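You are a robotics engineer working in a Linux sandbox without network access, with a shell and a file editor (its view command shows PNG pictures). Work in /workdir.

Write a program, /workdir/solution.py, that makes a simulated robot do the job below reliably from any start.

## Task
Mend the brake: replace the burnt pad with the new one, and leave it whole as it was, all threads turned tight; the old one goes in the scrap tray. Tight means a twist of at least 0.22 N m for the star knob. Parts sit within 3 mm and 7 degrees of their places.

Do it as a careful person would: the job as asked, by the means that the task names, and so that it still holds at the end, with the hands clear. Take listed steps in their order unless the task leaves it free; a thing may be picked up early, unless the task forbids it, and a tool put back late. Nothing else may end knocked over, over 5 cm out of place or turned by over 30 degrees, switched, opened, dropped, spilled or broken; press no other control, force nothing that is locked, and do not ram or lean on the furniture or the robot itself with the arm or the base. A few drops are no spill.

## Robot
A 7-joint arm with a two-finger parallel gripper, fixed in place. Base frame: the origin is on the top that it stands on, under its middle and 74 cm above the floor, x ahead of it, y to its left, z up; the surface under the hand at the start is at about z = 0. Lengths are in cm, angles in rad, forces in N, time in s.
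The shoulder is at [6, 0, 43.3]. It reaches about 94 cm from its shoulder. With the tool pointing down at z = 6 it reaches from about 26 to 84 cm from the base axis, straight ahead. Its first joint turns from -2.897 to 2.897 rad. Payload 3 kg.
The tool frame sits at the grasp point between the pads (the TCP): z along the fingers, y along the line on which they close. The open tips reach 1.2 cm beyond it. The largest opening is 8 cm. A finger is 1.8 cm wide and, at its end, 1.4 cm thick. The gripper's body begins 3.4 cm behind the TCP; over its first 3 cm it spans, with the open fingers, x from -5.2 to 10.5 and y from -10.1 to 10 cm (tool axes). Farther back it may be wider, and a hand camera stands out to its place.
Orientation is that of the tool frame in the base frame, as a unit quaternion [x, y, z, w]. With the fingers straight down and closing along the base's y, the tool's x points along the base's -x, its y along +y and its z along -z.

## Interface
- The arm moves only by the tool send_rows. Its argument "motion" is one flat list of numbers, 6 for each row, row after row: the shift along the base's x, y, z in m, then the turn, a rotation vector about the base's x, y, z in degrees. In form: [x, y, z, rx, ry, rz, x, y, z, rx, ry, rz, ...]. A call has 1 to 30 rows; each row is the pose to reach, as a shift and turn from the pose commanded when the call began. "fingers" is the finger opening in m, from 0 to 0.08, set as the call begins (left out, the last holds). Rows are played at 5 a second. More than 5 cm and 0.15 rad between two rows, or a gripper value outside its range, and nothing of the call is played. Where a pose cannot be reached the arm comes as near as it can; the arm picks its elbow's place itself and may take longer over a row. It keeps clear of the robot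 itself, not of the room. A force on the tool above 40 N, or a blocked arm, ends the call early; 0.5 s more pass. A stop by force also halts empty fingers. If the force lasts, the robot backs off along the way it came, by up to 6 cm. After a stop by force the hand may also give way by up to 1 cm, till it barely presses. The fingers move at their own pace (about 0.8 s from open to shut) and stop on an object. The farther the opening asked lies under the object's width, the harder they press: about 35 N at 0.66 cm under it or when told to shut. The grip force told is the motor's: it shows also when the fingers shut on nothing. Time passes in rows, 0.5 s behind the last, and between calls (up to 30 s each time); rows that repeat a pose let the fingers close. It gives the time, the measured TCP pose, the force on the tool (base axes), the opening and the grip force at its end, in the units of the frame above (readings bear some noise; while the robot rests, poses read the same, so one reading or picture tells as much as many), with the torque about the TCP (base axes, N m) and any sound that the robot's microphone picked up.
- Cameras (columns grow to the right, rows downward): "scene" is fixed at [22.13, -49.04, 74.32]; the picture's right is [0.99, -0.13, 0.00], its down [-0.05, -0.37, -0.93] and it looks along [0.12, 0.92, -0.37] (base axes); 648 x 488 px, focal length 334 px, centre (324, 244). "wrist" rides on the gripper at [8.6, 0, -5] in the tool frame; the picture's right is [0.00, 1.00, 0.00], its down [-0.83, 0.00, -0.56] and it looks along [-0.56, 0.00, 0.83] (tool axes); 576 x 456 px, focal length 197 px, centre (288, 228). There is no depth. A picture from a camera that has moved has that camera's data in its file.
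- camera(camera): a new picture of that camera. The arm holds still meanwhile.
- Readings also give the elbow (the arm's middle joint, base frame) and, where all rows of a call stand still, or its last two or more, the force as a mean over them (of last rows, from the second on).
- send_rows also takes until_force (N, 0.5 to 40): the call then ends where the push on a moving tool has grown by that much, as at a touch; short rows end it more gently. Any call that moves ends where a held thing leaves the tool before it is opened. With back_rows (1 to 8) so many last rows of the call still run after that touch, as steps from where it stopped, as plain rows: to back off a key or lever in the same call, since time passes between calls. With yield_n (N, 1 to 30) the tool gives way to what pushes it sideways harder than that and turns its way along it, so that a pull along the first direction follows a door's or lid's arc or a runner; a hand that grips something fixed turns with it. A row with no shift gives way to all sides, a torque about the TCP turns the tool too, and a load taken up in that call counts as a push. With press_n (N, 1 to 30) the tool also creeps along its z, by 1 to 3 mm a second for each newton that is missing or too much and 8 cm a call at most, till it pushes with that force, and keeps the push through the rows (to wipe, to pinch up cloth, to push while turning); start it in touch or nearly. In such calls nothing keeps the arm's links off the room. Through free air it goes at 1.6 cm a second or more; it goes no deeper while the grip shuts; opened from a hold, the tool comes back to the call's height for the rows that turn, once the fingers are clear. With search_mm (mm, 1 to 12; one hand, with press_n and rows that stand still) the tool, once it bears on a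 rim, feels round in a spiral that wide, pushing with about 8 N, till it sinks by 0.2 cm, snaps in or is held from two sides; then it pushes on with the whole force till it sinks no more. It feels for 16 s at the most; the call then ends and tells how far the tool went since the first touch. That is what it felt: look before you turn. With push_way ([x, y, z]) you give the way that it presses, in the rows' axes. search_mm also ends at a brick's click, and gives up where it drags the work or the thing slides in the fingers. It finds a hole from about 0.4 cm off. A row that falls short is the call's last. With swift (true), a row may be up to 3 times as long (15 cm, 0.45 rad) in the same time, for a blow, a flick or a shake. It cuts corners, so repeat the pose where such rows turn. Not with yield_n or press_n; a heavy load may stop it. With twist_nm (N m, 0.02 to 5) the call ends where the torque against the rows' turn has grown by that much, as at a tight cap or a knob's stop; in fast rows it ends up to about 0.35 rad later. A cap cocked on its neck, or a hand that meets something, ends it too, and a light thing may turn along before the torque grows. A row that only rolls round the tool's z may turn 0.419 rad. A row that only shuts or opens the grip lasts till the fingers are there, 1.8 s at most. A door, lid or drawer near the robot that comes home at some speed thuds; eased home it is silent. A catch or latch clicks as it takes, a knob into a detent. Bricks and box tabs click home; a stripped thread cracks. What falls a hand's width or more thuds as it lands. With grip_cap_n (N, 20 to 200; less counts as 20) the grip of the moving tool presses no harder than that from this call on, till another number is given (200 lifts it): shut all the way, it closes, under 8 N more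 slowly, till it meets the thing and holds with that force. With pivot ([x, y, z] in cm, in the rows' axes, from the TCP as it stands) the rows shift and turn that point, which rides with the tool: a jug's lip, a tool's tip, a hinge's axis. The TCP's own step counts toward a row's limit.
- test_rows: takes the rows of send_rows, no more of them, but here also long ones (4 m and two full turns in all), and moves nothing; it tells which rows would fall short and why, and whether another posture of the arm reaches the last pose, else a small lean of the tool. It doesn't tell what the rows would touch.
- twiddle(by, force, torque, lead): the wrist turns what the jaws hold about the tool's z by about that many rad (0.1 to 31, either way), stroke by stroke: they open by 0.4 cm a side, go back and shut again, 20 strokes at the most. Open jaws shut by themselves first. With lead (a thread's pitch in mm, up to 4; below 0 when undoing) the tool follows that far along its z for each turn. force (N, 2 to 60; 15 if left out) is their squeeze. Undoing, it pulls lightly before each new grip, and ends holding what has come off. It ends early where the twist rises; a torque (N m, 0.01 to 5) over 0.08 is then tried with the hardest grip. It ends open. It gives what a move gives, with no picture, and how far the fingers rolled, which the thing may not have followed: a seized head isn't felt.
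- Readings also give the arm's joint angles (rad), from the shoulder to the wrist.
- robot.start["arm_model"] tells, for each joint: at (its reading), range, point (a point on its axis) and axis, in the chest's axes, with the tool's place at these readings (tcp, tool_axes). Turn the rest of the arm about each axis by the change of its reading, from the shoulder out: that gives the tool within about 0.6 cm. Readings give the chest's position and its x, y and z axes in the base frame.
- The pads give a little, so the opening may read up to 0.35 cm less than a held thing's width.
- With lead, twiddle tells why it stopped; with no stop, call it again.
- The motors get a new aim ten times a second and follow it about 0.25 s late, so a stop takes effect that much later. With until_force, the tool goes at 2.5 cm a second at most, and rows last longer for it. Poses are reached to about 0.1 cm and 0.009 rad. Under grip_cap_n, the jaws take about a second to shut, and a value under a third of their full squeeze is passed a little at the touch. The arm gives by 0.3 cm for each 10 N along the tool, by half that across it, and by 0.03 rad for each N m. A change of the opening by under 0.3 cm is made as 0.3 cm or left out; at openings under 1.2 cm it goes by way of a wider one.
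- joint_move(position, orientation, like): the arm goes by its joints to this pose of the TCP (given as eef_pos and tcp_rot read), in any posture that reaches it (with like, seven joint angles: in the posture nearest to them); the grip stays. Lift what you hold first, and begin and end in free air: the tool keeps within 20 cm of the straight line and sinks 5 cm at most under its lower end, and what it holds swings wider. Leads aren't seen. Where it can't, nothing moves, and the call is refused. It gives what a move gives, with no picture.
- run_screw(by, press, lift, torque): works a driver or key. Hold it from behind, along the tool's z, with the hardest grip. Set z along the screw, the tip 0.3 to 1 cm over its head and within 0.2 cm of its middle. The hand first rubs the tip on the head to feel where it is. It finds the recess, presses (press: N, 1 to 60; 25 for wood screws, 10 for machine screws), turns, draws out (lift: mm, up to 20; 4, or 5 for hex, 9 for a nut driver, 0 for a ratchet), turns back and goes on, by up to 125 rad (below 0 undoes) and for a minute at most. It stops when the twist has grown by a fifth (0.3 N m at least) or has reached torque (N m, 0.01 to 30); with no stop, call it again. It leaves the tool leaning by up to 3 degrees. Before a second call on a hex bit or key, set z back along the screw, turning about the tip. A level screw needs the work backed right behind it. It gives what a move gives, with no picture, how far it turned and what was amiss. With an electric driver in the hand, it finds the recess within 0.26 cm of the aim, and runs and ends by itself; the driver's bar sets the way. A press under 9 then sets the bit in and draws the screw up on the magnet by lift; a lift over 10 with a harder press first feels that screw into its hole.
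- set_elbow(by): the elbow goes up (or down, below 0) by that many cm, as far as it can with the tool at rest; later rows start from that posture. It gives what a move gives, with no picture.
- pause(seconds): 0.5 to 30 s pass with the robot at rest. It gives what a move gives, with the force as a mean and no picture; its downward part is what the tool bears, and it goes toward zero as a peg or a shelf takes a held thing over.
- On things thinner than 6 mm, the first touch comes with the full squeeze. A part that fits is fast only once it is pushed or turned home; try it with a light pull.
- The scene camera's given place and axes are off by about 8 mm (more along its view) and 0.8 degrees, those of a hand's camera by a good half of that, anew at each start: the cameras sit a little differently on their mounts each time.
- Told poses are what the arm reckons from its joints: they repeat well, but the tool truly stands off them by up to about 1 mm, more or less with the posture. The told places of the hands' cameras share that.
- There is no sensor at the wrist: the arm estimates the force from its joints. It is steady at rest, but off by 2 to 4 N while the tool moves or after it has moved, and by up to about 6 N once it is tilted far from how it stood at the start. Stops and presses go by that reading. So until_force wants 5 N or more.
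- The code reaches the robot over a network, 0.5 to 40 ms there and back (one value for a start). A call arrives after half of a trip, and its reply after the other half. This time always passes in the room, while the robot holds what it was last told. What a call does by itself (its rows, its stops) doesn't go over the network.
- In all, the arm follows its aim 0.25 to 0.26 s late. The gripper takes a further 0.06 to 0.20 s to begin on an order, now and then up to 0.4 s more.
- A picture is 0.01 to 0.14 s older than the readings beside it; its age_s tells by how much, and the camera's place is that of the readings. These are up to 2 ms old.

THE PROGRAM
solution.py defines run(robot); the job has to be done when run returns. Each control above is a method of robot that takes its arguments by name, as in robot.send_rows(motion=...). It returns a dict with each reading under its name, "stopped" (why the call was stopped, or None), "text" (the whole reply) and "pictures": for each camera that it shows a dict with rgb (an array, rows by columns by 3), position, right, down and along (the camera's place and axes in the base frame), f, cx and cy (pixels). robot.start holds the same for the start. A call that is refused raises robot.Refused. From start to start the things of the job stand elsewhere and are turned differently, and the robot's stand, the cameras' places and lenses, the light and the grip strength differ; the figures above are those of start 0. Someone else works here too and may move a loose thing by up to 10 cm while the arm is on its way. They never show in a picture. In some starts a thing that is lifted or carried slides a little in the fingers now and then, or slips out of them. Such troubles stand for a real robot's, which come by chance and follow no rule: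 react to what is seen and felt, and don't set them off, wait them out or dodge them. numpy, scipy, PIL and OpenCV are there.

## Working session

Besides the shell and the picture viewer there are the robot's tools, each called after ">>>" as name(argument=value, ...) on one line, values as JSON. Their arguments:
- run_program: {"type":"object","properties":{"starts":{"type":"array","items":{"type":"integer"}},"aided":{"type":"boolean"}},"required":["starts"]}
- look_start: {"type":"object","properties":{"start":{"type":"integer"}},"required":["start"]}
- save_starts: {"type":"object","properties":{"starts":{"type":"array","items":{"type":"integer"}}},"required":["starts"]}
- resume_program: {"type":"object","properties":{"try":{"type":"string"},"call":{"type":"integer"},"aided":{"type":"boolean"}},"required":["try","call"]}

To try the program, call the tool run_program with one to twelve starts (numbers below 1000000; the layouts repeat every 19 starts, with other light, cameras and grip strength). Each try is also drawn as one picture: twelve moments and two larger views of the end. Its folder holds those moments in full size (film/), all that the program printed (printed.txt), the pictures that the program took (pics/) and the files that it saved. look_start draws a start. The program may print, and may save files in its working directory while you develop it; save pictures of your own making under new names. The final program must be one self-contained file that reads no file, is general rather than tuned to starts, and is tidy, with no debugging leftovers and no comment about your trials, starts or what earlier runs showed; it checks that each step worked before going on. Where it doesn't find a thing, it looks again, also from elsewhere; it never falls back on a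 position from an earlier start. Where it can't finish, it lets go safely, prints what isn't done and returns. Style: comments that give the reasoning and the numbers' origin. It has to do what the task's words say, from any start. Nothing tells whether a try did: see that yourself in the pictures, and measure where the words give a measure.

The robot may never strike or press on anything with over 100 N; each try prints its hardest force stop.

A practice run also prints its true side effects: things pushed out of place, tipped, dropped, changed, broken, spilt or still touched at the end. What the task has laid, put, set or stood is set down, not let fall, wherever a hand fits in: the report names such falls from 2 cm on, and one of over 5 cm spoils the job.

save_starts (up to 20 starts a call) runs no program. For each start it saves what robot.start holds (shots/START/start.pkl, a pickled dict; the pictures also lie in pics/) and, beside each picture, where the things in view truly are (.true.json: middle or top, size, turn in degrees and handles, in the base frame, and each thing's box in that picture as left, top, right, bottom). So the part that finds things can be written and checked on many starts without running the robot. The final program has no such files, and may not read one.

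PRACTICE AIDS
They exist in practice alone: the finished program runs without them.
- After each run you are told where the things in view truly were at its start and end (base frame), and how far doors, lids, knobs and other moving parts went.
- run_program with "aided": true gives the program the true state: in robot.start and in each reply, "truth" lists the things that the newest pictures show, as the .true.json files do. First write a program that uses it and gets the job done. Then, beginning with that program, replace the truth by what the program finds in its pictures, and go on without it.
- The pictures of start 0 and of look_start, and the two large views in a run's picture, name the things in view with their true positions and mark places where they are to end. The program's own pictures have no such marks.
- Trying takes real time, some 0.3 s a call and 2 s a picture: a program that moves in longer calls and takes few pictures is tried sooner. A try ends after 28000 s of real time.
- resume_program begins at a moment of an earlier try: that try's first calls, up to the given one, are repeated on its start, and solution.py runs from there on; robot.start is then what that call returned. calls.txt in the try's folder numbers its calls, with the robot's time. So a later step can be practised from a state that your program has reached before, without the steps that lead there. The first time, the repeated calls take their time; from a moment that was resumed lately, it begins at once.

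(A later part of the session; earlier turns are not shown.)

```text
 stretched; short by 31.3 cm and 0.0 rad; no clear posture reaches the last pose from here)', 'truth': [{'name': 'new pad', 'centre': [27.1, -46.0, 0.5], 'size': [5.8, 5.8, 0.9], 'yaw': -83.0, 'tilt': 0, 'foot_top_z': [0.0, 0.9]}, {'name': 'brake hub', 'centre': [31.5, -39.2, 5.6], 'size': [5.8, 5.8, 3.4], 'yaw': 135.0, 'tilt': 0, 'foot_top_z': [3.9, 7.3]}, {'name': 'brass thrust ring', 'centre': [31.5, -39.2, 7.7], 'size': [3.2, 3.2, 0.9], 'yaw': 135.0, 'tilt': 0, 'foot_top_z': [7.3, 8.2]}, {'name': 'yellow spring', 'centre': [31.5, -39.2, 9.8], 'size': [2.4, 2.4, 3.2], 'yaw': 135.0, 'tilt': 0, 'foot_top_z': [8.2, 11.4]}, {'name': 'star knob', 'centre': [31.5, -39.2, 12.6], 'size': [4.8, 4.8, 2.5], 'yaw': 135.0, 'tilt': 0, 'foot_top_z': [11.4, 13.9]}, {'name': 'burnt pad', 'centre': [31.5, -39.2, 3.4], 'size': [5.8, 5.8, 0.9], 'yaw': 135.0, 'tilt': 0, 'foot_top_z': [3.0, 3.9]}, {'name': 'scrap tray', 'top': [9.2, -23.3, 0.3], 'size': [12.8, 9.8], 'yaw': -45.0}, {'name': 'scrap tray', 'centre': [9.2, -23.3, 1.5], 'size': [14.0, 11.0, 3.0], 'yaw': 135.0, 'tilt': 0, 'foot_top_z': [0.0, 3.0]}, {'name': 'leaflet', 'centre': [17.4, -75.0, 13.3], 'size': [42.0, 19.3, 26.5], 'yaw': 137.0, 'tilt': 0, 'foot_top_z': [0.0, 26.5]}], 'pictures': {}}
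{'stopped': None, 'text': 'every row is in reach', 'every row is in reach': '', 'truth': [{'name': 'new pad', 'centre': [27.1, -46.0, 0.5], 'size': [5.8, 5.8, 0.9], 'yaw': -83.0, 'tilt': 0, 'foot_top_z': [0.0, 0.9]}, {'name': 'brake hub', 'centre': [31.5, -39.2, 5.6], 'size': [5.8, 5.8, 3.4], 'yaw': 135.0, 'tilt': 0, 'foot_top_z': [3.9, 7.3]}, {'name': 'brass thrust ring', 'centre': [31.5, -39.2, 7.7], 'size': [3.2, 3.2, 0.9], 'yaw': 135.0, 'tilt': 0, 'foot_top_z': [7.3, 8.2]}, {'name': 'yellow spring', 'centre': [31.5, -39.2, 9.8], 'size': [2.4, 2.4, 3.2], 'yaw': 135.0, 'tilt': 0, 'foot_top_z': [8.2, 11.4]}, {'name': 'star knob', 'centre': [31.5, -39.2, 12.6], 'size': [4.8, 4.8, 2.5], 'yaw': 135.0, 'tilt': 0, 'foot_top_z': [11.4, 13.9]}, {'name': 'burnt pad', 'centre': [31.5, -39.2, 3.4], 'size': [5.8, 5.8, 0.9], 'yaw': 135.0, 'tilt': 0, 'foot_top_z': [3.0, 3.9]}, {'name': 'scrap tray', 'top': [9.2, -23.3, 0.3], 'size': [12.8, 9.8], 'yaw': -45.0}, {'name': 'scrap tray', 'centre': [9.2, -23.3, 1.5], 'size': [14.0, 11.0, 3.0], 'yaw': 135.0, 'tilt': 0, 'foot_top_z': [0.0, 3.0]}, {'name': 'leaflet', 'centre': [17.4, -75.0, 13.3], 'size': [42.0, 19.3, 26.5], 'yaw': 137.0, 'tilt': 0, 'foot_top_z': [0.0, 26.5]}], 'pictures': {}}

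start 8: the program ran to its end; ended at 21 s after 14 calls; force stops 0; side effects: none; picture: runs/018_start8/film.png
truly, at the start (base frame, cm): new pad middle [15.6, 68.4, 0.5], turned -23.0 degrees; brake hub middle [20.5, 55.0, 5.6], turned -90.0 degrees; brass thrust ring middle [20.5, 55.0, 7.7], turned -90.0 degrees; yellow spring middle [20.5, 55.0, 9.8], turned -90.0 degrees; star knob middle [20.5, 55.0, 12.6], turned -90.0 degrees; burnt pad middle [20.5, 55.0, 3.4], turned -90.0 degrees; scrap tray top [25.0, 28.0, 0.3], turned 90.0 degrees
truly, at the end (base frame, cm): new pad middle [15.6, 68.4, 0.5], turned -23.0 degrees; brake hub middle [20.5, 55.0, 5.6], turned -90.0 degrees; star knob middle [20.5, 55.0, 12.6], turned -90.0 degrees; scrap tray top [25.0, 28.0, 0.3], turned 90.0 degrees; leaflet middle [44.6, 78.2, 13.3], turned -91.0 degrees; scrap tray middle [25.0, 28.0, 1.5], turned -90.0 degrees
ame": "brake hub", "centre": [20.5, 55.0, 5.6], "size": [5.8, 5.8, 3.4], "yaw": -90.0, "tilt": 0, "foot_top_z": [3.9, 7.3]}, {"name": "star knob", "centre": [20.5, 55.0, 12.6], "size": [4.8, 4.8, 2.5], "yaw": -90.0, "tilt": 0, "foot_top_z": [11.4, 13.9]}, {"name": "scrap tray", "top": [25.0, 28.0, 0.3], "size": [12.8, 9.8], "yaw": 90.0}, {"name": "leaflet", "centre": [44.6, 78.2, 13.3], "size": [42.0, 19.3, 26.5], "yaw": -91.0, "tilt": 0, "foot_top_z": [0.0, 26.5]}, {"name": "scrap tray", "centre": [25.0, 28.0, 1.5], "size": [14.0, 11.0, 3.0], "yaw": -90.0, "tilt": 0, "foot_top_z": [0.0, 3.0]}]
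{'stopped': None, 'text': 'would fall short: row 1 (row 1: the arm is stretched; short by 66.6 cm and 0.0 rad; no clear posture reaches the last pose from here)', 'would fall short': 'row 1 (row 1: the arm is stretched; short by 66.6 cm and 0.0 rad; no clear posture reaches the last pose from here)', 'truth': [{'name': 'new pad', 'centre': [15.6, 68.4, 0.5], 'size': [5.8, 5.8, 0.9], 'yaw': -23.0, 'tilt': 0, 'foot_top_z': [0.0, 0.9]}, {'name': 'brake hub', 'centre': [20.5, 55.0, 5.6], 'size': [5.8, 5.8, 3.4], 'yaw': -90.0, 'tilt': 0, 'foot_top_z': [3.9, 7.3]}, {'name': 'star knob', 'centre': [20.5, 55.0, 12.6], 'size': [4.8, 4.8, 2.5], 'yaw': -90.0, 'tilt': 0, 'foot_top_z': [11.4, 13.9]}, {'name': 'scrap tray', 'top': [25.0, 28.0, 0.3], 'size': [12.8, 9.8], 'yaw': 90.0}, {'name': 'leaflet', 'centre': [44.6, 78.2, 13.3], 'size': [42.0, 19.3, 26.5], 'yaw': -91.0, 'tilt': 0, 'foot_top_z': [0.0, 26.5]}, {'name': 'scrap tray', 'centre': [25.0, 28.0, 1.5], 'size': [14.0, 11.0, 3.0], 'yaw': -90.0, 'tilt': 0, 'foot_top_z': [0.0, 3.0]}], 'pictures': {}}
{'stopped': None, 'text': 'every row is in reach', 'every row is in reach': '', 'truth': [{'name': 'new pad', 'centre': [15.6, 68.4, 0.5], 'size': [5.8, 5.8, 0.9], 'yaw': -23.0, 'tilt': 0, 'foot_top_z': [0.0, 0.9]}, {'name': 'brake hub', 'centre': [20.5, 55.0, 5.6], 'size': [5.8, 5.8, 3.4], 'yaw': -90.0, 'tilt': 0, 'foot_top_z': [3.9, 7.3]}, {'name': 'star knob', 'centre': [20.5, 55.0, 12.6], 'size': [4.8, 4.8, 2.5], 'yaw': -90.0, 'tilt': 0, 'foot_top_z': [11.4, 13.9]}, {'name': 'scrap tray', 'top': [25.0, 28.0, 0.3], 'size': [12.8, 9.8], 'yaw': 90.0}, {'name': 'leaflet', 'centre': [44.6, 78.2, 13.3], 'size': [42.0, 19.3, 26.5], 'yaw': -91.0, 'tilt': 0, 'foot_top_z': [0.0, 26.5]}, {'name': 'scrap tray', 'centre': [25.0, 28.0, 1.5],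 'size': [14.0, 11.0, 3.0], 'yaw': -90.0, 'tilt': 0, 'foot_top_z': [0.0, 3.0]}], 'pictures': {}}

start 9: the program ran to its end; ended at 17 s after 14 calls; force stops 0; side effects: none; picture: runs/018_start9/film.png
truly, at the start (base frame, cm): new pad middle [4.0, 70.1, 0.5], turned -57.0 degrees; brake hub middle [20.5, 55.0, 5.6], turned -90.0 degrees; brass thrust ring middle [20.5, 55.0, 7.7], turned -90.0 degrees; yellow spring middle [20.5, 55.0, 9.8], turned -90.0 degrees; star knob middle [20.5, 55.0, 12.6], turned -90.0 degrees; burnt pad middle [20.5, 55.0, 3.4], turned -90.0 degrees; scrap tray top [25.0, 28.0, 0.3], turned 90.0 degrees
truly, at the end (base frame, cm): new pad middle [4.0, 70.1, 0.5], turned -57.0 degrees; brake hub middle [20.5, 55.0, 5.6], turned -90.0 degrees; brass thrust ring middle [20.5, 55.0, 7.7], turned -90.0 degrees; yellow spring middle [20.5, 55.0, 9.8], turned -90.0 degrees; star knob middle [20.5, 55.0, 12.6], turned -90.0 degrees; burnt pad middle [20.5, 55.0, 3.4], turned -90.0 degrees; scrap tray top [25.0, 28.0, 0.3], turned 90.0 degrees; scrap tray middle [25.0, 28.0, 1.5], turned -90.0 degrees; leaflet middle [54.8, 69.7, 13.3], turned -88.0 degrees
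(row 1: the arm is stretched; short by 66.7 cm and 0.0 rad; no clear posture reaches the last pose from here)', 'truth': [{'name': 'new pad', 'centre': [4.0, 70.1, 0.5], 'size': [5.8, 5.8, 0.9], 'yaw': -57.0, 'tilt': 0, 'foot_top_z': [0.0, 0.9]}, {'name': 'brake hub', 'centre': [20.5, 55.0, 5.6], 'size': [5.8, 5.8, 3.4], 'yaw': -90.0, 'tilt': 0, 'foot_top_z': [3.9, 7.3]}, {'name': 'brass thrust ring', 'centre': [20.5, 55.0, 7.7], 'size': [3.2, 3.2, 0.9], 'yaw': -90.0, 'tilt': 0, 'foot_top_z': [7.3, 8.2]}, {'name': 'yellow spring', 'centre': [20.5, 55.0, 9.8], 'size': [2.4, 2.4, 3.2], 'yaw': -90.0, 'tilt': 0, 'foot_top_z': [8.2, 11.4]}, {'name': 'star knob', 'centre': [20.5, 55.0, 12.6], 'size': [4.8, 4.8, 2.5], 'yaw': -90.0, 'tilt': 0, 'foot_top_z': [11.4, 13.9]}, {'name': 'burnt pad', 'centre': [20.5, 55.0, 3.4], 'size': [5.8, 5.8, 0.9], 'yaw': -90.0, 'tilt': 0, 'foot_top_z': [3.0, 3.9]}, {'name': 'scrap tray', 'top': [25.0, 28.0, 0.3], 'size': [12.8, 9.8], 'yaw': 90.0}, {'name': 'scrap tray', 'centre': [25.0, 28.0, 1.5], 'size': [14.0, 11.0, 3.0], 'yaw': -90.0, 'tilt': 0, 'foot_top_z': [0.0, 3.0]}, {'name': 'leaflet', 'centre': [54.8, 69.7, 13.3], 'size': [42.0, 19.3, 26.5], 'yaw': -88.0, 'tilt': 0, 'foot_top_z': [0.0, 26.5]}], 'pictures': {}}
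{'stopped': None, 'text': 'every row is in reach', 'every row is in reach': '', 'truth': [{'name': 'new pad', 'centre': [4.0, 70.1, 0.5], 'size': [5.8, 5.8, 0.9], 'yaw': -57.0, 'tilt': 0, 'foot_top_z': [0.0, 0.9]}, {'name': 'brake hub', 'centre': [20.5, 55.0, 5.6], 'size': [5.8, 5.8, 3.4], 'yaw': -90.0, 'tilt': 0, 'foot_top_z': [3.9, 7.3]}, {'name': 'brass thrust ring', 'centre': [20.5, 55.0, 7.7], 'size': [3.2, 3.2, 0.9], 'yaw': -90.0, 'tilt': 0, 'foot_top_z': [7.3, 8.2]}, {'name': 'yellow spring', 'centre': [20.5, 55.0, 9.8], 'size': [2.4, 2.4, 3.2], 'yaw': -90.0, 'tilt': 0, 'foot_top_z': [8.2, 11.4]}, {'name': 'star knob', 'centre': [20.5, 55.0, 12.6], 'size': [4.8, 4.8, 2.5], 'yaw': -90.0, 'tilt': 0, 'foot_top_z': [11.4, 13.9]}, {'name': 'burnt pad', 'centre': [20.5, 55.0, 3.4], 'size': [5.8, 5.8, 0.9], 'yaw': -90.0, 'tilt': 0, 'foot_top_z': [3.0, 3.9]}, {'name': 'scrap tray', 'top': [25.0, 28.0, 0.3], 'size': [12.8, 9.8], 'yaw': 90.0}, {'name': 'scrap tray', 'centre': [25.0, 28.0, 1.5], 'size': [14.0, 11.0, 3.0], 'yaw': -90.0, 'tilt': 0, 'foot_top_z': [0.0, 3.0]}, {'name': 'leaflet', 'centre': [54.8, 69.7, 13.3], 'size': [42.0, 19.3, 26.5], 'yaw': -88.0, 'tilt': 0, 'foot_top_z': [0.0, 26.5]}], 'pictures': {}}

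start 10: the program ran to its end; ended at 19 s after 14 calls; force stops 0; side effects: none; picture: runs/018_start10/film.png
truly, at the start (base frame, cm): new pad middle [18.5, 71.7, 0.5], turned 33.0 degrees; brake hub middle [20.5, 50.0, 5.6], turned -90.0 degrees; brass thrust ring middle [20.5, 50.0, 7.7], turned -90.0 degrees; yellow spring middle [20.5, 50.0, 9.8], turned -90.0 degrees; star knob middle [20.5, 50.0, 12.6], turned -90.0 degrees; burnt pad middle [20.5, 50.0, 3.4], turned -90.0 degrees; scrap tray top [25.0, 23.0, 0.3], turned 90.0 degrees; scrap tray middle [25.0, 23.0, 1.5], turned -90.0 degrees
truly, at the end (base frame, cm): new pad middle [18.5, 71.7, 0.5], turned 33.0 degrees; brake hub middle [20.5, 50.0, 5.6], turned -90.0 degrees; yellow spring middle [20.5, 50.0, 9.8], turned -90.0 degrees; star knob middle [20.5, 50.0, 12.6], turned -90.0 degrees; burnt pad middle [20.5, 50.0, 3.4], turned -90.0 degrees; scrap tray top [25.0, 23.0, 0.3], turned 90.0 degrees; scrap tray middle [25.0, 23.0, 1.5], turned -90.0 degrees; leaflet middle [51.4, 65.9, 13.3], turned -81.0 degrees
 "size": [42.0, 19.3, 26.5], "yaw": -81.0, "tilt": 0, "foot_top_z": [0.0, 26.5]}]
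{'stopped': None, 'text': 'would fall short: row 1 (row 1: the arm is stretched; short by 61.2 cm and 0.0 rad; no clear posture reaches the last pose from here)', 'would fall short': 'row 1 (row 1: the arm is stretched; short by 61.2 cm and 0.0 rad; no clear posture reaches the last pose from here)', 'truth': [{'name': 'new pad', 'centre': [18.5, 71.7, 0.5], 'size': [5.8, 5.8, 0.9], 'yaw': 33.0, 'tilt': 0, 'foot_top_z': [0.0, 0.9]}, {'name': 'brake hub', 'centre': [20.5, 50.0, 5.6], 'size': [5.8, 5.8, 3.4], 'yaw': -90.0, 'tilt': 0, 'foot_top_z': [3.9, 7.3]}, {'name': 'yellow spring', 'centre': [20.5, 50.0, 9.8], 'size': [2.4, 2.4, 3.2], 'yaw': -90.0, 'tilt': 0, 'foot_top_z': [8.2, 11.4]}, {'name': 'star knob', 'centre': [20.5, 50.0, 12.6], 'size': [4.8, 4.8, 2.5], 'yaw': -90.0, 'tilt': 0, 'foot_top_z': [11.4, 13.9]}, {'name': 'burnt pad', 'centre': [20.5, 50.0, 3.4], 'size': [5.8, 5.8, 0.9], 'yaw': -90.0, 'tilt': 0, 'foot_top_z': [3.0, 3.9]}, {'name': 'scrap tray', 'top': [25.0, 23.0, 0.3], 'size': [12.8, 9.8], 'yaw': 90.0}, {'name': 'scrap tray', 'centre': [25.0, 23.0, 1.5], 'size': [14.0, 11.0, 3.0], 'yaw': -90.0, 'tilt': 0, 'foot_top_z': [0.0, 3.0]}, {'name': 'leaflet', 'centre': [51.4, 65.9, 13.3], 'size': [42.0, 19.3, 26.5], 'yaw': -81.0, 'tilt': 0, 'foot_top_z': [0.0, 26.5]}], 'pictures': {}}
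{'stopped': None, 'text': 'every row is in reach', 'every row is in reach': '', 'truth': [{'name': 'new pad', 'centre': [18.5, 71.7, 0.5], 'size': [5.8, 5.8, 0.9], 'yaw': 33.0, 'tilt': 0, 'foot_top_z': [0.0, 0.9]}, {'name': 'brake hub', 'centre': [20.5, 50.0, 5.6], 'size': [5.8, 5.8, 3.4], 'yaw': -90.0, 'tilt': 0, 'foot_top_z': [3.9, 7.3]}, {'name': 'yellow spring', 'centre': [20.5, 50.0, 9.8], 'size': [2.4, 2.4, 3.2], 'yaw': -90.0, 'tilt': 0, 'foot_top_z': [8.2, 11.4]}, {'name': 'star knob', 'centre': [20.5, 50.0, 12.6], 'size': [4.8, 4.8, 2.5], 'yaw': -90.0, 'tilt': 0, 'foot_top_z': [11.4, 13.9]}, {'name': 'burnt pad', 'centre': [20.5, 50.0, 3.4], 'size': [5.8, 5.8, 0.9], 'yaw': -90.0, 'tilt': 0, 'foot_top_z': [3.0, 3.9]}, {'name': 'scrap tray', 'top': [25.0, 23.0, 0.3], 'size': [12.8, 9.8], 'yaw': 90.0}, {'name': 'scrap tray', 'centre': [25.0, 23.0, 1.5], 'size': [14.0, 11.0, 3.0], 'yaw': -90.0, 'tilt': 0, 'foot_top_z': [0.0, 3.0]}, {'name': 'leaflet', 'centre': [51.4, 65.9, 13.3], 'size': [42.0, 19.3, 26.5], 'yaw': -81.0, 'tilt': 0, 'foot_top_z': [0.0, 26.5]}], 'pictures': {}}

start 11: the program ran to its end; ended at 18 s after 14 calls; force stops 0; side effects: none; picture: runs/018_start11/film.png
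truly, at the start (base frame, cm): new pad middle [66.9, -4.5, 0.5], turned -175.0 degrees; brake hub middle [45.0, -10.5, 5.6], turned -180.0 degrees; brass thrust ring middle [45.0, -10.5, 7.7], turned -180.0 degrees; yellow spring middle [45.0, -10.5, 9.8], turned -180.0 degrees; star knob middle [45.0, -10.5, 12.6], turned -180.0 degrees; burnt pad middle [45.0, -10.5, 3.4], turned -180.0 degrees; scrap tray top [18.0, -15.0, 0.3], turned 0.0 degrees
truly, at the end (base frame, cm): new pad middle [66.9, -4.5, 0.5], turned -175.0 degrees; brake hub middle [45.0, -10.5, 5.6], turned -180.0 degrees; brass thrust ring middle [45.0, -10.5, 7.7], turned -180.0 degrees; yellow spring middle [45.0, -10.5, 9.8], turned -180.0 degrees; star knob middle [45.0, -10.5, 12.6], turned -180.0 degrees; burnt pad middle [45.0, -10.5, 3.4], turned -180.0 degrees; scrap tray top [18.0, -15.0, 0.3], turned 0.0 degrees; leaflet middle [63.2, -33.8, 13.3], turned 168.0 degrees; scrap tray middle [18.0, -15.0, 1.5], turned 180.0 degrees
; short by 49.4 cm and 0.0 rad; no clear posture reaches the last pose from here)', 'truth': [{'name': 'new pad', 'centre': [66.9, -4.5, 0.5], 'size': [5.8, 5.8, 0.9], 'yaw': -175.0, 'tilt': 0, 'foot_top_z': [0.0, 0.9]}, {'name': 'brake hub', 'centre': [45.0, -10.5, 5.6], 'size': [5.8, 5.8, 3.4], 'yaw': -180.0, 'tilt': 0, 'foot_top_z': [3.9, 7.3]}, {'name': 'brass thrust ring', 'centre': [45.0, -10.5, 7.7], 'size': [3.2, 3.2, 0.9], 'yaw': -180.0, 'tilt': 0, 'foot_top_z': [7.3, 8.2]}, {'name': 'yellow spring', 'centre': [45.0, -10.5, 9.8], 'size': [2.4, 2.4, 3.2], 'yaw': -180.0, 'tilt': 0, 'foot_top_z': [8.2, 11.4]}, {'name': 'star knob', 'centre': [45.0, -10.5, 12.6], 'size': [4.8, 4.8, 2.5], 'yaw': -180.0, 'tilt': 0, 'foot_top_z': [11.4, 13.9]}, {'name':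 'burnt pad', 'centre': [45.0, -10.5, 3.4], 'size': [5.8, 5.8, 0.9], 'yaw': -180.0, 'tilt': 0, 'foot_top_z': [3.0, 3.9]}, {'name': 'scrap tray', 'top': [18.0, -15.0, 0.3], 'size': [12.8, 9.8], 'yaw': 0.0}, {'name': 'leaflet', 'centre': [63.2, -33.8, 13.3], 'size': [42.0, 19.3, 26.5], 'yaw': 168.0, 'tilt': 0, 'foot_top_z': [0.0, 26.5]}, {'name': 'scrap tray', 'centre': [18.0, -15.0, 1.5], 'size': [14.0, 11.0, 3.0], 'yaw': 180.0, 'tilt': 0, 'foot_top_z': [0.0, 3.0]}], 'pictures': {}}
{'stopped': None, 'text': 'every row is in reach', 'every row is in reach': '', 'truth': [{'name': 'new pad', 'centre': [66.9, -4.5, 0.5], 'size': [5.8, 5.8, 0.9], 'yaw': -175.0, 'tilt': 0, 'foot_top_z': [0.0, 0.9]}, {'name': 'brake hub', 'centre': [45.0, -10.5, 5.6], 'size': [5.8, 5.8, 3.4], 'yaw': -180.0, 'tilt': 0, 'foot_top_z': [3.9, 7.3]}, {'name': 'brass thrust ring', 'centre': [45.0, -10.5, 7.7], 'size': [3.2, 3.2, 0.9], 'yaw': -180.0, 'tilt': 0, 'foot_top_z': [7.3, 8.2]}, {'name': 'yellow spring', 'centre': [45.0, -10.5, 9.8], 'size': [2.4, 2.4, 3.2], 'yaw': -180.0, 'tilt': 0, 'foot_top_z': [8.2, 11.4]}, {'name': 'star knob', 'centre': [45.0, -10.5, 12.6], 'size': [4.8, 4.8, 2.5], 'yaw': -180.0, 'tilt': 0, 'foot_top_z': [11.4, 13.9]}, {'name': 'burnt pad', 'centre': [45.0, -10.5, 3.4], 'size': [5.8, 5.8, 0.9], 'yaw': -180.0, 'tilt': 0, 'foot_top_z': [3.0, 3.9]}, {'name': 'scrap tray', 'top': [18.0, -15.0, 0.3], 'size': [12.8, 9.8], 'yaw': 0.0}, {'name': 'leaflet', 'centre': [63.2, -33.8, 13.3], 'size': [42.0, 19.3, 26.5], 'yaw': 168.0, 'tilt': 0, 'foot_top_z': [0.0, 26.5]}, {'name': 'scrap tray', 'centre': [18.0, -15.0, 1.5], 'size': [14.0, 11.0, 3.0], 'yaw': 180.0, 'tilt': 0, 'foot_top_z': [0.0, 3.0]}], 'pictures': {}}

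start 12: the program ran to its end; ended at 20 s after 14 calls; force stops 0; side effects: none; picture: runs/018_start12/film.png
truly, at the start (base frame, cm): new pad middle [29.9, 48.6, 0.5], turned 122.0 degrees; brake hub middle [10.5, 50.0, 5.6], turned -90.0 degrees; brass thrust ring middle [10.5, 50.0, 7.7], turned -90.0 degrees; yellow spring middle [10.5, 50.0, 9.8], turned -90.0 degrees; star knob middle [10.5, 50.0, 12.6], turned -90.0 degrees; burnt pad middle [10.5, 50.0, 3.4], turned -90.0 degrees; scrap tray top [15.0, 23.0, 0.3], turned 90.0 degrees
truly, at the end (base frame, cm): new pad middle [29.9, 48.6, 0.5], turned 122.0 degrees; brake hub middle [10.5, 50.0, 5.6], turned -90.0 degrees; yellow spring middle [10.5, 50.0, 9.8], turned -90.0 degrees; star knob middle [10.5, 50.0, 12.6], turned -90.0 degrees; scrap tray top [15.0, 23.0, 0.3], turned 90.0 degrees; scrap tray middle [15.0, 23.0, 1.5], turned -90.0 degrees
"brake hub", "centre": [10.5, 50.0, 5.6], "size": [5.8, 5.8, 3.4], "yaw": -90.0, "tilt": 0, "foot_top_z": [3.9, 7.3]}, {"name": "yellow spring", "centre": [10.5, 50.0, 9.8], "size": [2.4, 2.4, 3.2], "yaw": -90.0, "tilt": 0, "foot_top_z": [8.2, 11.4]}, {"name": "star knob", "centre": [10.5, 50.0, 12.6], "size": [4.8, 4.8, 2.5], "yaw": -90.0, "tilt": 0, "foot_top_z": [11.4, 13.9]}, {"name": "scrap tray", "top": [15.0, 23.0, 0.3], "size": [12.8, 9.8], "yaw": 90.0}, {"name": "scrap tray", "centre": [15.0, 23.0, 1.5], "size": [14.0, 11.0, 3.0], "yaw": -90.0, "tilt": 0, "foot_top_z": [0.0, 3.0]}]
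{'stopped': None, 'text': 'would fall short: row 1 (row 1: the arm is stretched; short by 55.6 cm and 0.0 rad; no clear posture reaches the last pose from here)', 'would fall short': 'row 1 (row 1: the arm is stretched; short by 55.6 cm and 0.0 rad; no clear posture reaches the last pose from here)', 'truth': [{'name': 'new pad', 'centre': [29.9, 48.6, 0.5], 'size': [5.8, 5.8, 0.9], 'yaw': 122.0, 'tilt': 0, 'foot_top_z': [0.0, 0.9]}, {'name': 'brake hub', 'centre': [10.5, 50.0, 5.6], 'size': [5.8, 5.8, 3.4], 'yaw': -90.0, 'tilt': 0, 'foot_top_z': [3.9, 7.3]}, {'name': 'yellow spring', 'centre': [10.5, 50.0, 9.8], 'size': [2.4, 2.4, 3.2], 'yaw': -90.0, 'tilt': 0, 'foot_top_z': [8.2, 11.4]}, {'name': 'star knob', 'centre': [10.5, 50.0, 12.6], 'size': [4.8, 4.8, 2.5], 'yaw': -90.0, 'tilt': 0, 'foot_top_z': [11.4, 13.9]}, {'name': 'scrap tray', 'top': [15.0, 23.0, 0.3], 'size': [12.8, 9.8], 'yaw': 90.0}, {'name': 'scrap tray', 'centre': [15.0, 23.0, 1.5], 'size': [14.0, 11.0, 3.0], 'yaw': -90.0, 'tilt': 0, 'foot_top_z': [0.0, 3.0]}], 'pictures': {}}
{'stopped': None, 'text': 'every row is in reach', 'every row is in reach': '', 'truth': [{'name': 'new pad', 'centre': [29.9, 48.6, 0.5], 'size': [5.8, 5.8, 0.9], 'yaw': 122.0, 'tilt': 0, 'foot_top_z': [0.0, 0.9]}, {'name': 'brake hub', 'centre': [10.5, 50.0, 5.6], 'size': [5.8, 5.8, 3.4], 'yaw': -90.0, 'tilt': 0, 'foot_top_z': [3.9, 7.3]}, {'name': 'yellow spring', 'centre': [10.5, 50.0, 9.8], 'size': [2.4, 2.4, 3.2], 'yaw': -90.0, 'tilt': 0, 'foot_top_z': [8.2, 11.4]}, {'name': 'star knob', 'centre': [10.5, 50.0, 12.6], 'size': [4.8, 4.8, 2.5], 'yaw': -90.0, 'tilt': 0, 'foot_top_z': [11.4, 13.9]}, {'name': 'scrap tray', 'top': [15.0, 23.0, 0.3], 'size': [12.8, 9.8], 'yaw': 90.0}, {'name': 'scrap tray', 'centre': [15.0, 23.0, 1.5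], 'size': [14.0, 11.0, 3.0], 'yaw': -90.0, 'tilt': 0, 'foot_top_z': [0.0, 3.0]}], 'pictures': {}}
```

```bash
cd /workdir; ls; ls dev runs; cat dev/lib0.py; cat dev/kin.py; cat dev/cam.py; cat dev/e10.py
```

```text
dev
ov.py
pics
runs
shots
solution.py
start0
dev:
cam.py
d7.npy
e1.py
e10.py
e2.py
e3.py
e4.py
e5.py
e6.py
e7.py
e8.py
e9.py
kin.py
lib0.py
mont.py

runs:
002_start1
003_start7
004_start7
005_start7
006_start7
008_start7
009_start7
010_start7
011_start7
012_start7
013_start7
014_start7
015_start7
016_start7
017_start7
018_start0
018_start1
018_start10
018_start11
018_start12
018_start2
018_start3
018_start4
018_start5
018_start6
018_start8
018_start9
import numpy as np, json
from scipy.spatial.transform import Rotation as Rot
DOWN=np.diag([-1.,1,-1])
def tool_R(yaw,pitch=0.):
    return Rot.from_euler('z',yaw).as_matrix()@Rot.from_euler('y',pitch).as_matrix()@DOWN
class A:
    def __init__(s,robot):
        s.r=robot; s.last=robot.start; s.sync()
    def sync(s):
        s.p=np.array(s.last['eef_pos'],float); s.R=Rot.from_quat(s.last['tcp_rot']).as_matrix()
    def go(s,p,R=None,step=4.0,hold=1,show=False,**kw):
        p=np.array(p,float); R=s.R if R is None else R
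        d=p-s.p; rv=Rot.from_matrix(R@s.R.T).as_rotvec()
        n=int(max(1,np.ceil(np.linalg.norm(d)/step),np.ceil(np.linalg.norm(rv)/0.14)))
        if n+hold>30:
            s.go(s.p+d/2,Rot.from_rotvec(rv/2).as_matrix()@s.R,step,0,**kw)
            if s.last['stopped']: return s.last
            return s.go(p,R,step,hold,show,**kw)
        rows=[np.r_[d/100*min(k,n)/n,np.degrees(rv)*min(k,n)/n] for k in range(1,n+1+hold)]
        s.last=s.r.send_rows(motion=[float(x) for x in np.ravel(rows)],**kw)
        if s.last['stopped']: s.sync()
        elif np.linalg.norm(np.array(s.last['eef_pos'])-p)>0.3: s.sync(); brief(s.last)
        else: s.p=p;s.R=R
        if show: print(s.last['text'])
        else: print('go',np.round(p,2),'->',s.last['eef_pos'],s.last['contact_force'],s.last['gripper_width'],(s.last['stopped'] or '')[:50])
        return s.last
    def pic(s,name='wrist'):
        r=s.r.camera(camera=name); return r
def thing(r,name):
    for t in r['truth']:
        if t['name']==name and 'centre' in t: return t
def tr(r,*names):
    for t in r['truth']:
        if 'centre' in t and (not names or any(n in t['name'] for n in names)): print('   T',t['name'],t['centre'],t['yaw'],t['tilt'],t['foot_top_z'])
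def brief(r):
    print(' | '.join(l for l in r['text'].split('\n') if not l.startswith(('chest','elbow','joints allow','truth'))))
import numpy as np
from scipy.spatial.transform import Rotation as Rot
class Kin:
    def __init__(s,start):
        m=start['arm_model']; s.at=np.array(m['at']); s.rng=np.array(m['range'])
        C=np.array(start['chest axes']).T; c=np.array(start['chest position'])
        s.pt=np.array(m['point'])@C.T+c; s.ax=np.array(m['axis'])@C.T; s.ax/=np.linalg.norm(s.ax,axis=1)[:,None]
        s.tcp=C@np.array(m['tcp'])+c; s.R=Rot.from_matrix(C@np.array(m['tool_axes']).T).as_matrix()
    def fk(s,q):
        R=np.eye(3);t=np.zeros(3);P=[];Ax=[]
        Rs=Rot.from_rotvec(s.ax*(q-s.at)[:,None]).as_matrix()
        for i in range(7):
            P.append(R@s.pt[i]+t);Ax.append(R@s.ax[i])
            t=t+R@(s.pt[i]-Rs[i]@s.pt[i]);R=R@Rs[i]
        return R@s.tcp+t,R@s.R,np.array(P),np.array(Ax)
    def ik(s,p,R,q,it=60):
        q=np.array(q,float);mid=s.rng.mean(1);half=np.diff(s.rng)[:,0]/2
        for k in range(it):
            t,Rt,P,Ax=s.fk(q)
            e=np.r_[(p-t)/30,Rot.from_matrix(R@Rt.T).as_rotvec()]
            J=np.r_[np.cross(Ax,t-P).T/30,Ax.T]
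            Ji=J.T@np.linalg.inv(J@J.T+1e-3*np.eye(6))
            g=-((q-mid)/half)**5*0.3; g[2]-=0.1*q[2]
            d=Ji@e+(np.eye(7)-Ji@J)@g*(k<it-6)
            q=np.clip(q+d*min(1,0.4/np.abs(d).max()),s.rng[:,0],s.rng[:,1])
        return q,np.linalg.norm(e),np.min(np.minimum(q-s.rng[:,0],s.rng[:,1]-q))
import json,cv2,numpy as np
from scipy.spatial.transform import Rotation as Rot
def load(f):
    c=json.load(open(f[:-3]+'json')); c['rgb']=cv2.imread(f)[:,:,::-1].copy(); c['file']=f; return c
def pose(c,d):
    R=np.c_[c['right'],c['down'],c['along']]; R=Rot.from_matrix(R).as_matrix()
    return np.array(c['position'])+R@d[:3], R@Rot.from_rotvec(d[3:6]).as_matrix()
def proj(c,d,P):
    p,R=pose(c,d); X=(np.asarray(P)-p)@R
    return X[...,:2]/X[...,2:]*c['f']+[c['cx'],c['cy']]
def back(c,d,uv,z):
    p,R=pose(c,d); uv=np.asarray(uv,float); r=np.concatenate([(uv-[c['cx'],c['cy']])/c['f'],np.ones(uv.shape[:-1]+(1,))],-1)@R.T
    return p+r*((z-p[2])/r[...,2])[...,None]
def run(robot):
    a=A(robot)
    b=np.array(thing(robot.start,'star knob')['centre'])[:2]
    p=a.p.copy(); be=np.arctan2(p[1],p[0]-6); r=min(np.hypot(p[1],p[0]-6),42)
    a.go([6+r*np.cos(be),r*np.sin(be),44],tool_R(be,0)); a.go(a.p,tool_R(be+np.pi,0)) if 0 else None
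    a.pic()
    be=np.arctan2(b[1],b[0]-6)
    for rel,pit,z,off in ((-90,30,40,0),(0,0,30,4),(90,30,40,0),(170,0,30,-4),(60,45,29,0)):
        y=be+np.radians(rel)
        a.go([*(b+off*np.array([np.cos(y),np.sin(y)])),z],tool_R(y,np.radians(pit))); print(a.last['joint angles']); r=a.pic()
    print(json.dumps(r['truth']))
    print(robot.test_rows(motion=[0.6,0.6,0,0,0,0]))
    print(robot.test_rows(motion=[0,0,0.01,0,0,0]))
```

```bash
cd /workdir; cat /tmp/ba.py; cat dev/mont.py; cat shots/0/pics/*wrist*.json | head -80; ls shots/0 shots/0/pics
```

```text
import sys;sys.path.insert(0,'dev')
from cam import *
import glob
from scipy.optimize import least_squares
from scipy.spatial import cKDTree
fs=sum([sorted(glob.glob(f'runs/{r}_start7/pics/*wrist.png')) for r in ('003','006','008','009','010')],[])
cs=[];seen=set()
for f in fs:
    c=load(f);k=tuple(np.round(c['position']))
    if k in seen or c['position'][2]<15: continue
    seen.add(k);cs.append(c)
obs=[]
for i,c in enumerate(cs):
    im=c['rgb'].astype('f');s=im[...,0]-im[...,2]
    g=cv2.GaussianBlur(s,(0,0),1.0)-cv2.medianBlur((s/2+128).astype('u1'),15).astype('f')*2+256
    blue=cv2.erode((cv2.medianBlur((s/2+128).astype('u1'),15)<115).astype('u1'),np.ones((15,15)))
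    n,lab,st,ce=cv2.connectedComponentsWithStats(((g>22)&(blue>0)).astype('u1'))
    for k in range(1,n):
        if 3<st[k,4]<120:
            ys,xs=np.nonzero(lab==k);w=g[ys,xs]-20
            obs.append((i,xs@w/w.sum(),ys@w/w.sum()))
obs=np.array(obs);I=obs[:,0].astype(int);print(len(cs),len(obs))
def pts(d):
    P=np.zeros((len(obs),3));D=np.zeros(len(obs))
    for i,c in enumerate(cs):
        uv=obs[I==i,1:]+d[8:10]-[288,228]
        uv=uv*(1+d[6]+d[7]*(uv**2).sum(1,keepdims=True)/197**2)+[288,228]
        P[I==i]=back(c,d,uv,0);D[I==i]=np.linalg.norm(P[I==i]-c['position'],axis=1)
    return P[:,:2],D
for free in (6,8):
  d=np.zeros(10)
  for rad in (1.0,.8,.6,.4,.3,.3):
    P,D=pts(d);pr=np.array([p for p in cKDTree(P).query_pairs(rad) if I[p[0]]!=I[p[1]] and D[p[0]]<45 and D[p[1]]<45])
    def res(x):
        P,_=pts(np.r_[x,np.zeros(10-free)]);return ((P[pr[:,0]]-P[pr[:,1]])/np.hypot(D[pr[:,0]],D[pr[:,1]])[:,None]*197).ravel()
    r=least_squares(res,d[:free],loss='cauchy',f_scale=rad*2);d[:free]=r.x
  print(len(pr),d.round(4),np.degrees(d[3:6]).round(2),np.median(abs(r.fun)))
  if free==6: np.save('dev/d7.npy',d[:6])
import sys,cv2,numpy as np
# usage: mont.py out cols scale [crop x0,y0,x1,y1] files
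out=sys.argv[1];cols=int(sys.argv[2]);sc=float(sys.argv[3]);fs=sys.argv[4:]
crop=None
if ',' in fs[0]: crop=list(map(int,fs[0].split(',')));fs=fs[1:]
L=[]
for f in fs:
    im=cv2.imread(f)
    if crop: im=im[crop[1]:crop[3],crop[0]:crop[2]]
    im=cv2.resize(im,None,fx=sc,fy=sc,interpolation=cv2.INTER_CUBIC)
    if L: im=cv2.resize(im,L[0].shape[1::-1])
    cv2.putText(im,'/'.join(f.replace('/pics','').split('/')[-2:])[:-4],(3,12),0,0.4,(0,255,255),1)
    L.append(im)
while len(L)%cols: L.append(L[0]*0)
cv2.imwrite(out,np.vstack([np.hstack(L[i:i+cols]) for i in range(0,len(L),cols)]))
{"position": [33.39, 24.28, 39.92], "right": [-0.0, 1.0, -0.001], "down": [0.8267, 0.0005, 0.5625], "along": [0.5625, -0.0008, -0.8267], "f": 197.0, "cx": 288.0, "cy": 228.0, "age_s": 0.026}{"time_s": 0.0, "things": [{"name": "new pad", "centre": [28.4, 62.7, 0.5], "size": [5.8, 5.8, 0.9], "yaw": 165.0, "tilt": 0, "foot_top_z": [0.0, 0.9], "box": [514, 24, 567, 76]}, {"name": "brake hub", "centre": [15.5, 55.0, 5.6], "size": [5.8, 5.8, 3.4], "yaw": -90.0, "tilt": 0, "foot_top_z": [3.9, 7.3]}, {"name": "brass thrust ring", "centre": [15.5, 55.0, 7.7], "size": [3.2, 3.2, 0.9], "yaw": -90.0, "tilt": 0, "foot_top_z": [7.3, 8.2]}, {"name": "yellow spring", "centre": [15.5, 55.0, 9.8], "size": [2.4, 2.4, 3.2], "yaw": -90.0, "tilt": 0, "foot_top_z": [8.2, 11.4]}, {"name": "star knob", "centre": [15.5, 55.0, 12.6], "size": [4.8, 4.8, 2.5], "yaw": -90.0, "tilt": 0, "foot_top_z": [11.4, 13.9]}, {"name": "burnt pad", "centre": [15.5, 55.0, 3.4], "size": [5.8, 5.8, 0.9], "yaw": -90.0, "tilt": 0, "foot_top_z": [3.0, 3.9]}, {"name": "scrap tray", "top": [20.0, 28.0, 0.3], "size": [12.8, 9.8], "yaw": 90.0}, {"name": "scrap tray", "centre": [20.0, 28.0, 1.5], "size": [14.0, 11.0, 3.0], "yaw": -90.0, "tilt":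 0, "foot_top_z": [0.0, 3.0], "box": [260, 0, 370, 25]}, {"name": "trial roll", "centre": [59.0, 0.0, 4.9], "size": [10.4, 10.4, 9.8], "yaw": -60.0, "tilt": 0, "foot_top_z": [0.0, 9.8], "box": [137, 203, 207, 266]}]}shots/0:
pics
start.pkl

shots/0/pics:
000_scene.json
000_scene.png
000_scene.true.json
000_wrist.json
000_wrist.png
000_wrist.true.json
```

```bash
cd /workdir; python3 dev/mont.py /tmp/m.png 3 0.9 runs/018_start0/pics/*wrist.png; ls runs/018_start0/pics runs/018_start0; python3 dev/mont.py /tmp/m2.png 3 0.9 runs/018_start6/pics/*wrist.png; cat dev/e7.py | head -80
```

```text
runs/018_start0:
calls.txt
film
film.png
pics
printed.txt
solution.py

runs/018_start0/pics:
000_scene.json
000_scene.png
000_wrist.json
000_wrist.png
002_wrist.json
002_wrist.png
004_wrist.json
004_wrist.png
007_wrist.json
007_wrist.png
009_wrist.json
009_wrist.png
012_wrist.json
012_wrist.png
014_wrist.json
014_wrist.png
TH=np.radians(48)
def run(robot):
    a=A.__new__(A); a.r=robot
    a.last=robot.pause(seconds=0.5); a.sync()
    b=np.array([46.3,24.4])
    def U(y): return np.array([np.cos(np.radians(y)),np.sin(np.radians(y))])
    def T(xy,z,y): return np.r_[np.array(xy)+0.29*U(y),z+1.472]
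    def RR(y): return tool_R(np.radians(y),TH)
    def put(name,src,y0,zg,w,zseat):
        a.go(T(src,15,y0),RR(y0),fingers=w); a.pic()
        a.go(T(src,5,y0)); a.pic()
        a.go(T(src,zg,y0),step=1,until_force=8); a.pic()
        a.go(a.p,fingers=0.0,grip_cap_n=25,hold=7); tr(a.pic(),name)
        assert a.last['gripper_width']>2
        a.go(T(src,14+zg,y0)); a.go(T(b,14+zg,91),RR(91)); tr(a.pic(),name)
        a.go(T(b,11+zg,91),step=.4,until_force=6); tr(a.pic(),name)
        assert not a.last['stopped']
        a.go(T(b,zseat+1.5+zg,91),step=.5,until_force=6); tr(a.pic(),name)
        a.go(T(b,zseat-.4+zg,91),step=.25,until_force=6); tr(a.pic(),name)
        a.go(a.p,fingers=w,hold=3);a.pic(); a.go(T(b,15,91)); tr(a.pic(),name)
    put('new pad',(49.6,45.4),121,.1,.08,3.0)
    put('hub',(39.8,51.8),132,1.1,.07,3.9)
    put('thrust',(58.0,38.1),110,.1,.06,7.3)
    a.go([33.1,33,16],tool_R(np.radians(76)),fingers=.05); a.pic()
    a.go([33.1,33,2.4]);a.pic();a.go(a.p,fingers=0,hold=7);a.pic()
    a.go([33.1,33,16.5]);a.go([*b,16.5]);tr(a.pic(),'spring')
    a.go([*b,10],step=.4,until_force=6);tr(a.pic(),'spring')
    a.go(a.p,fingers=.05,hold=3);a.go([*b,18]);tr(a.pic(),'spring')
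    a.go([40,40.1,18],tool_R(np.radians(70)),fingers=.07);a.pic()
    a.go([40,40.1,2.0]);a.pic();a.go(a.p,fingers=0,hold=7);a.pic()
    a.go([40,40.1,16.5]);a.go([*b,16.5]);tr(a.pic(),'knob')
    a.go([*b,13],step=.2,until_force=6);tr(a.pic(),'knob')
```

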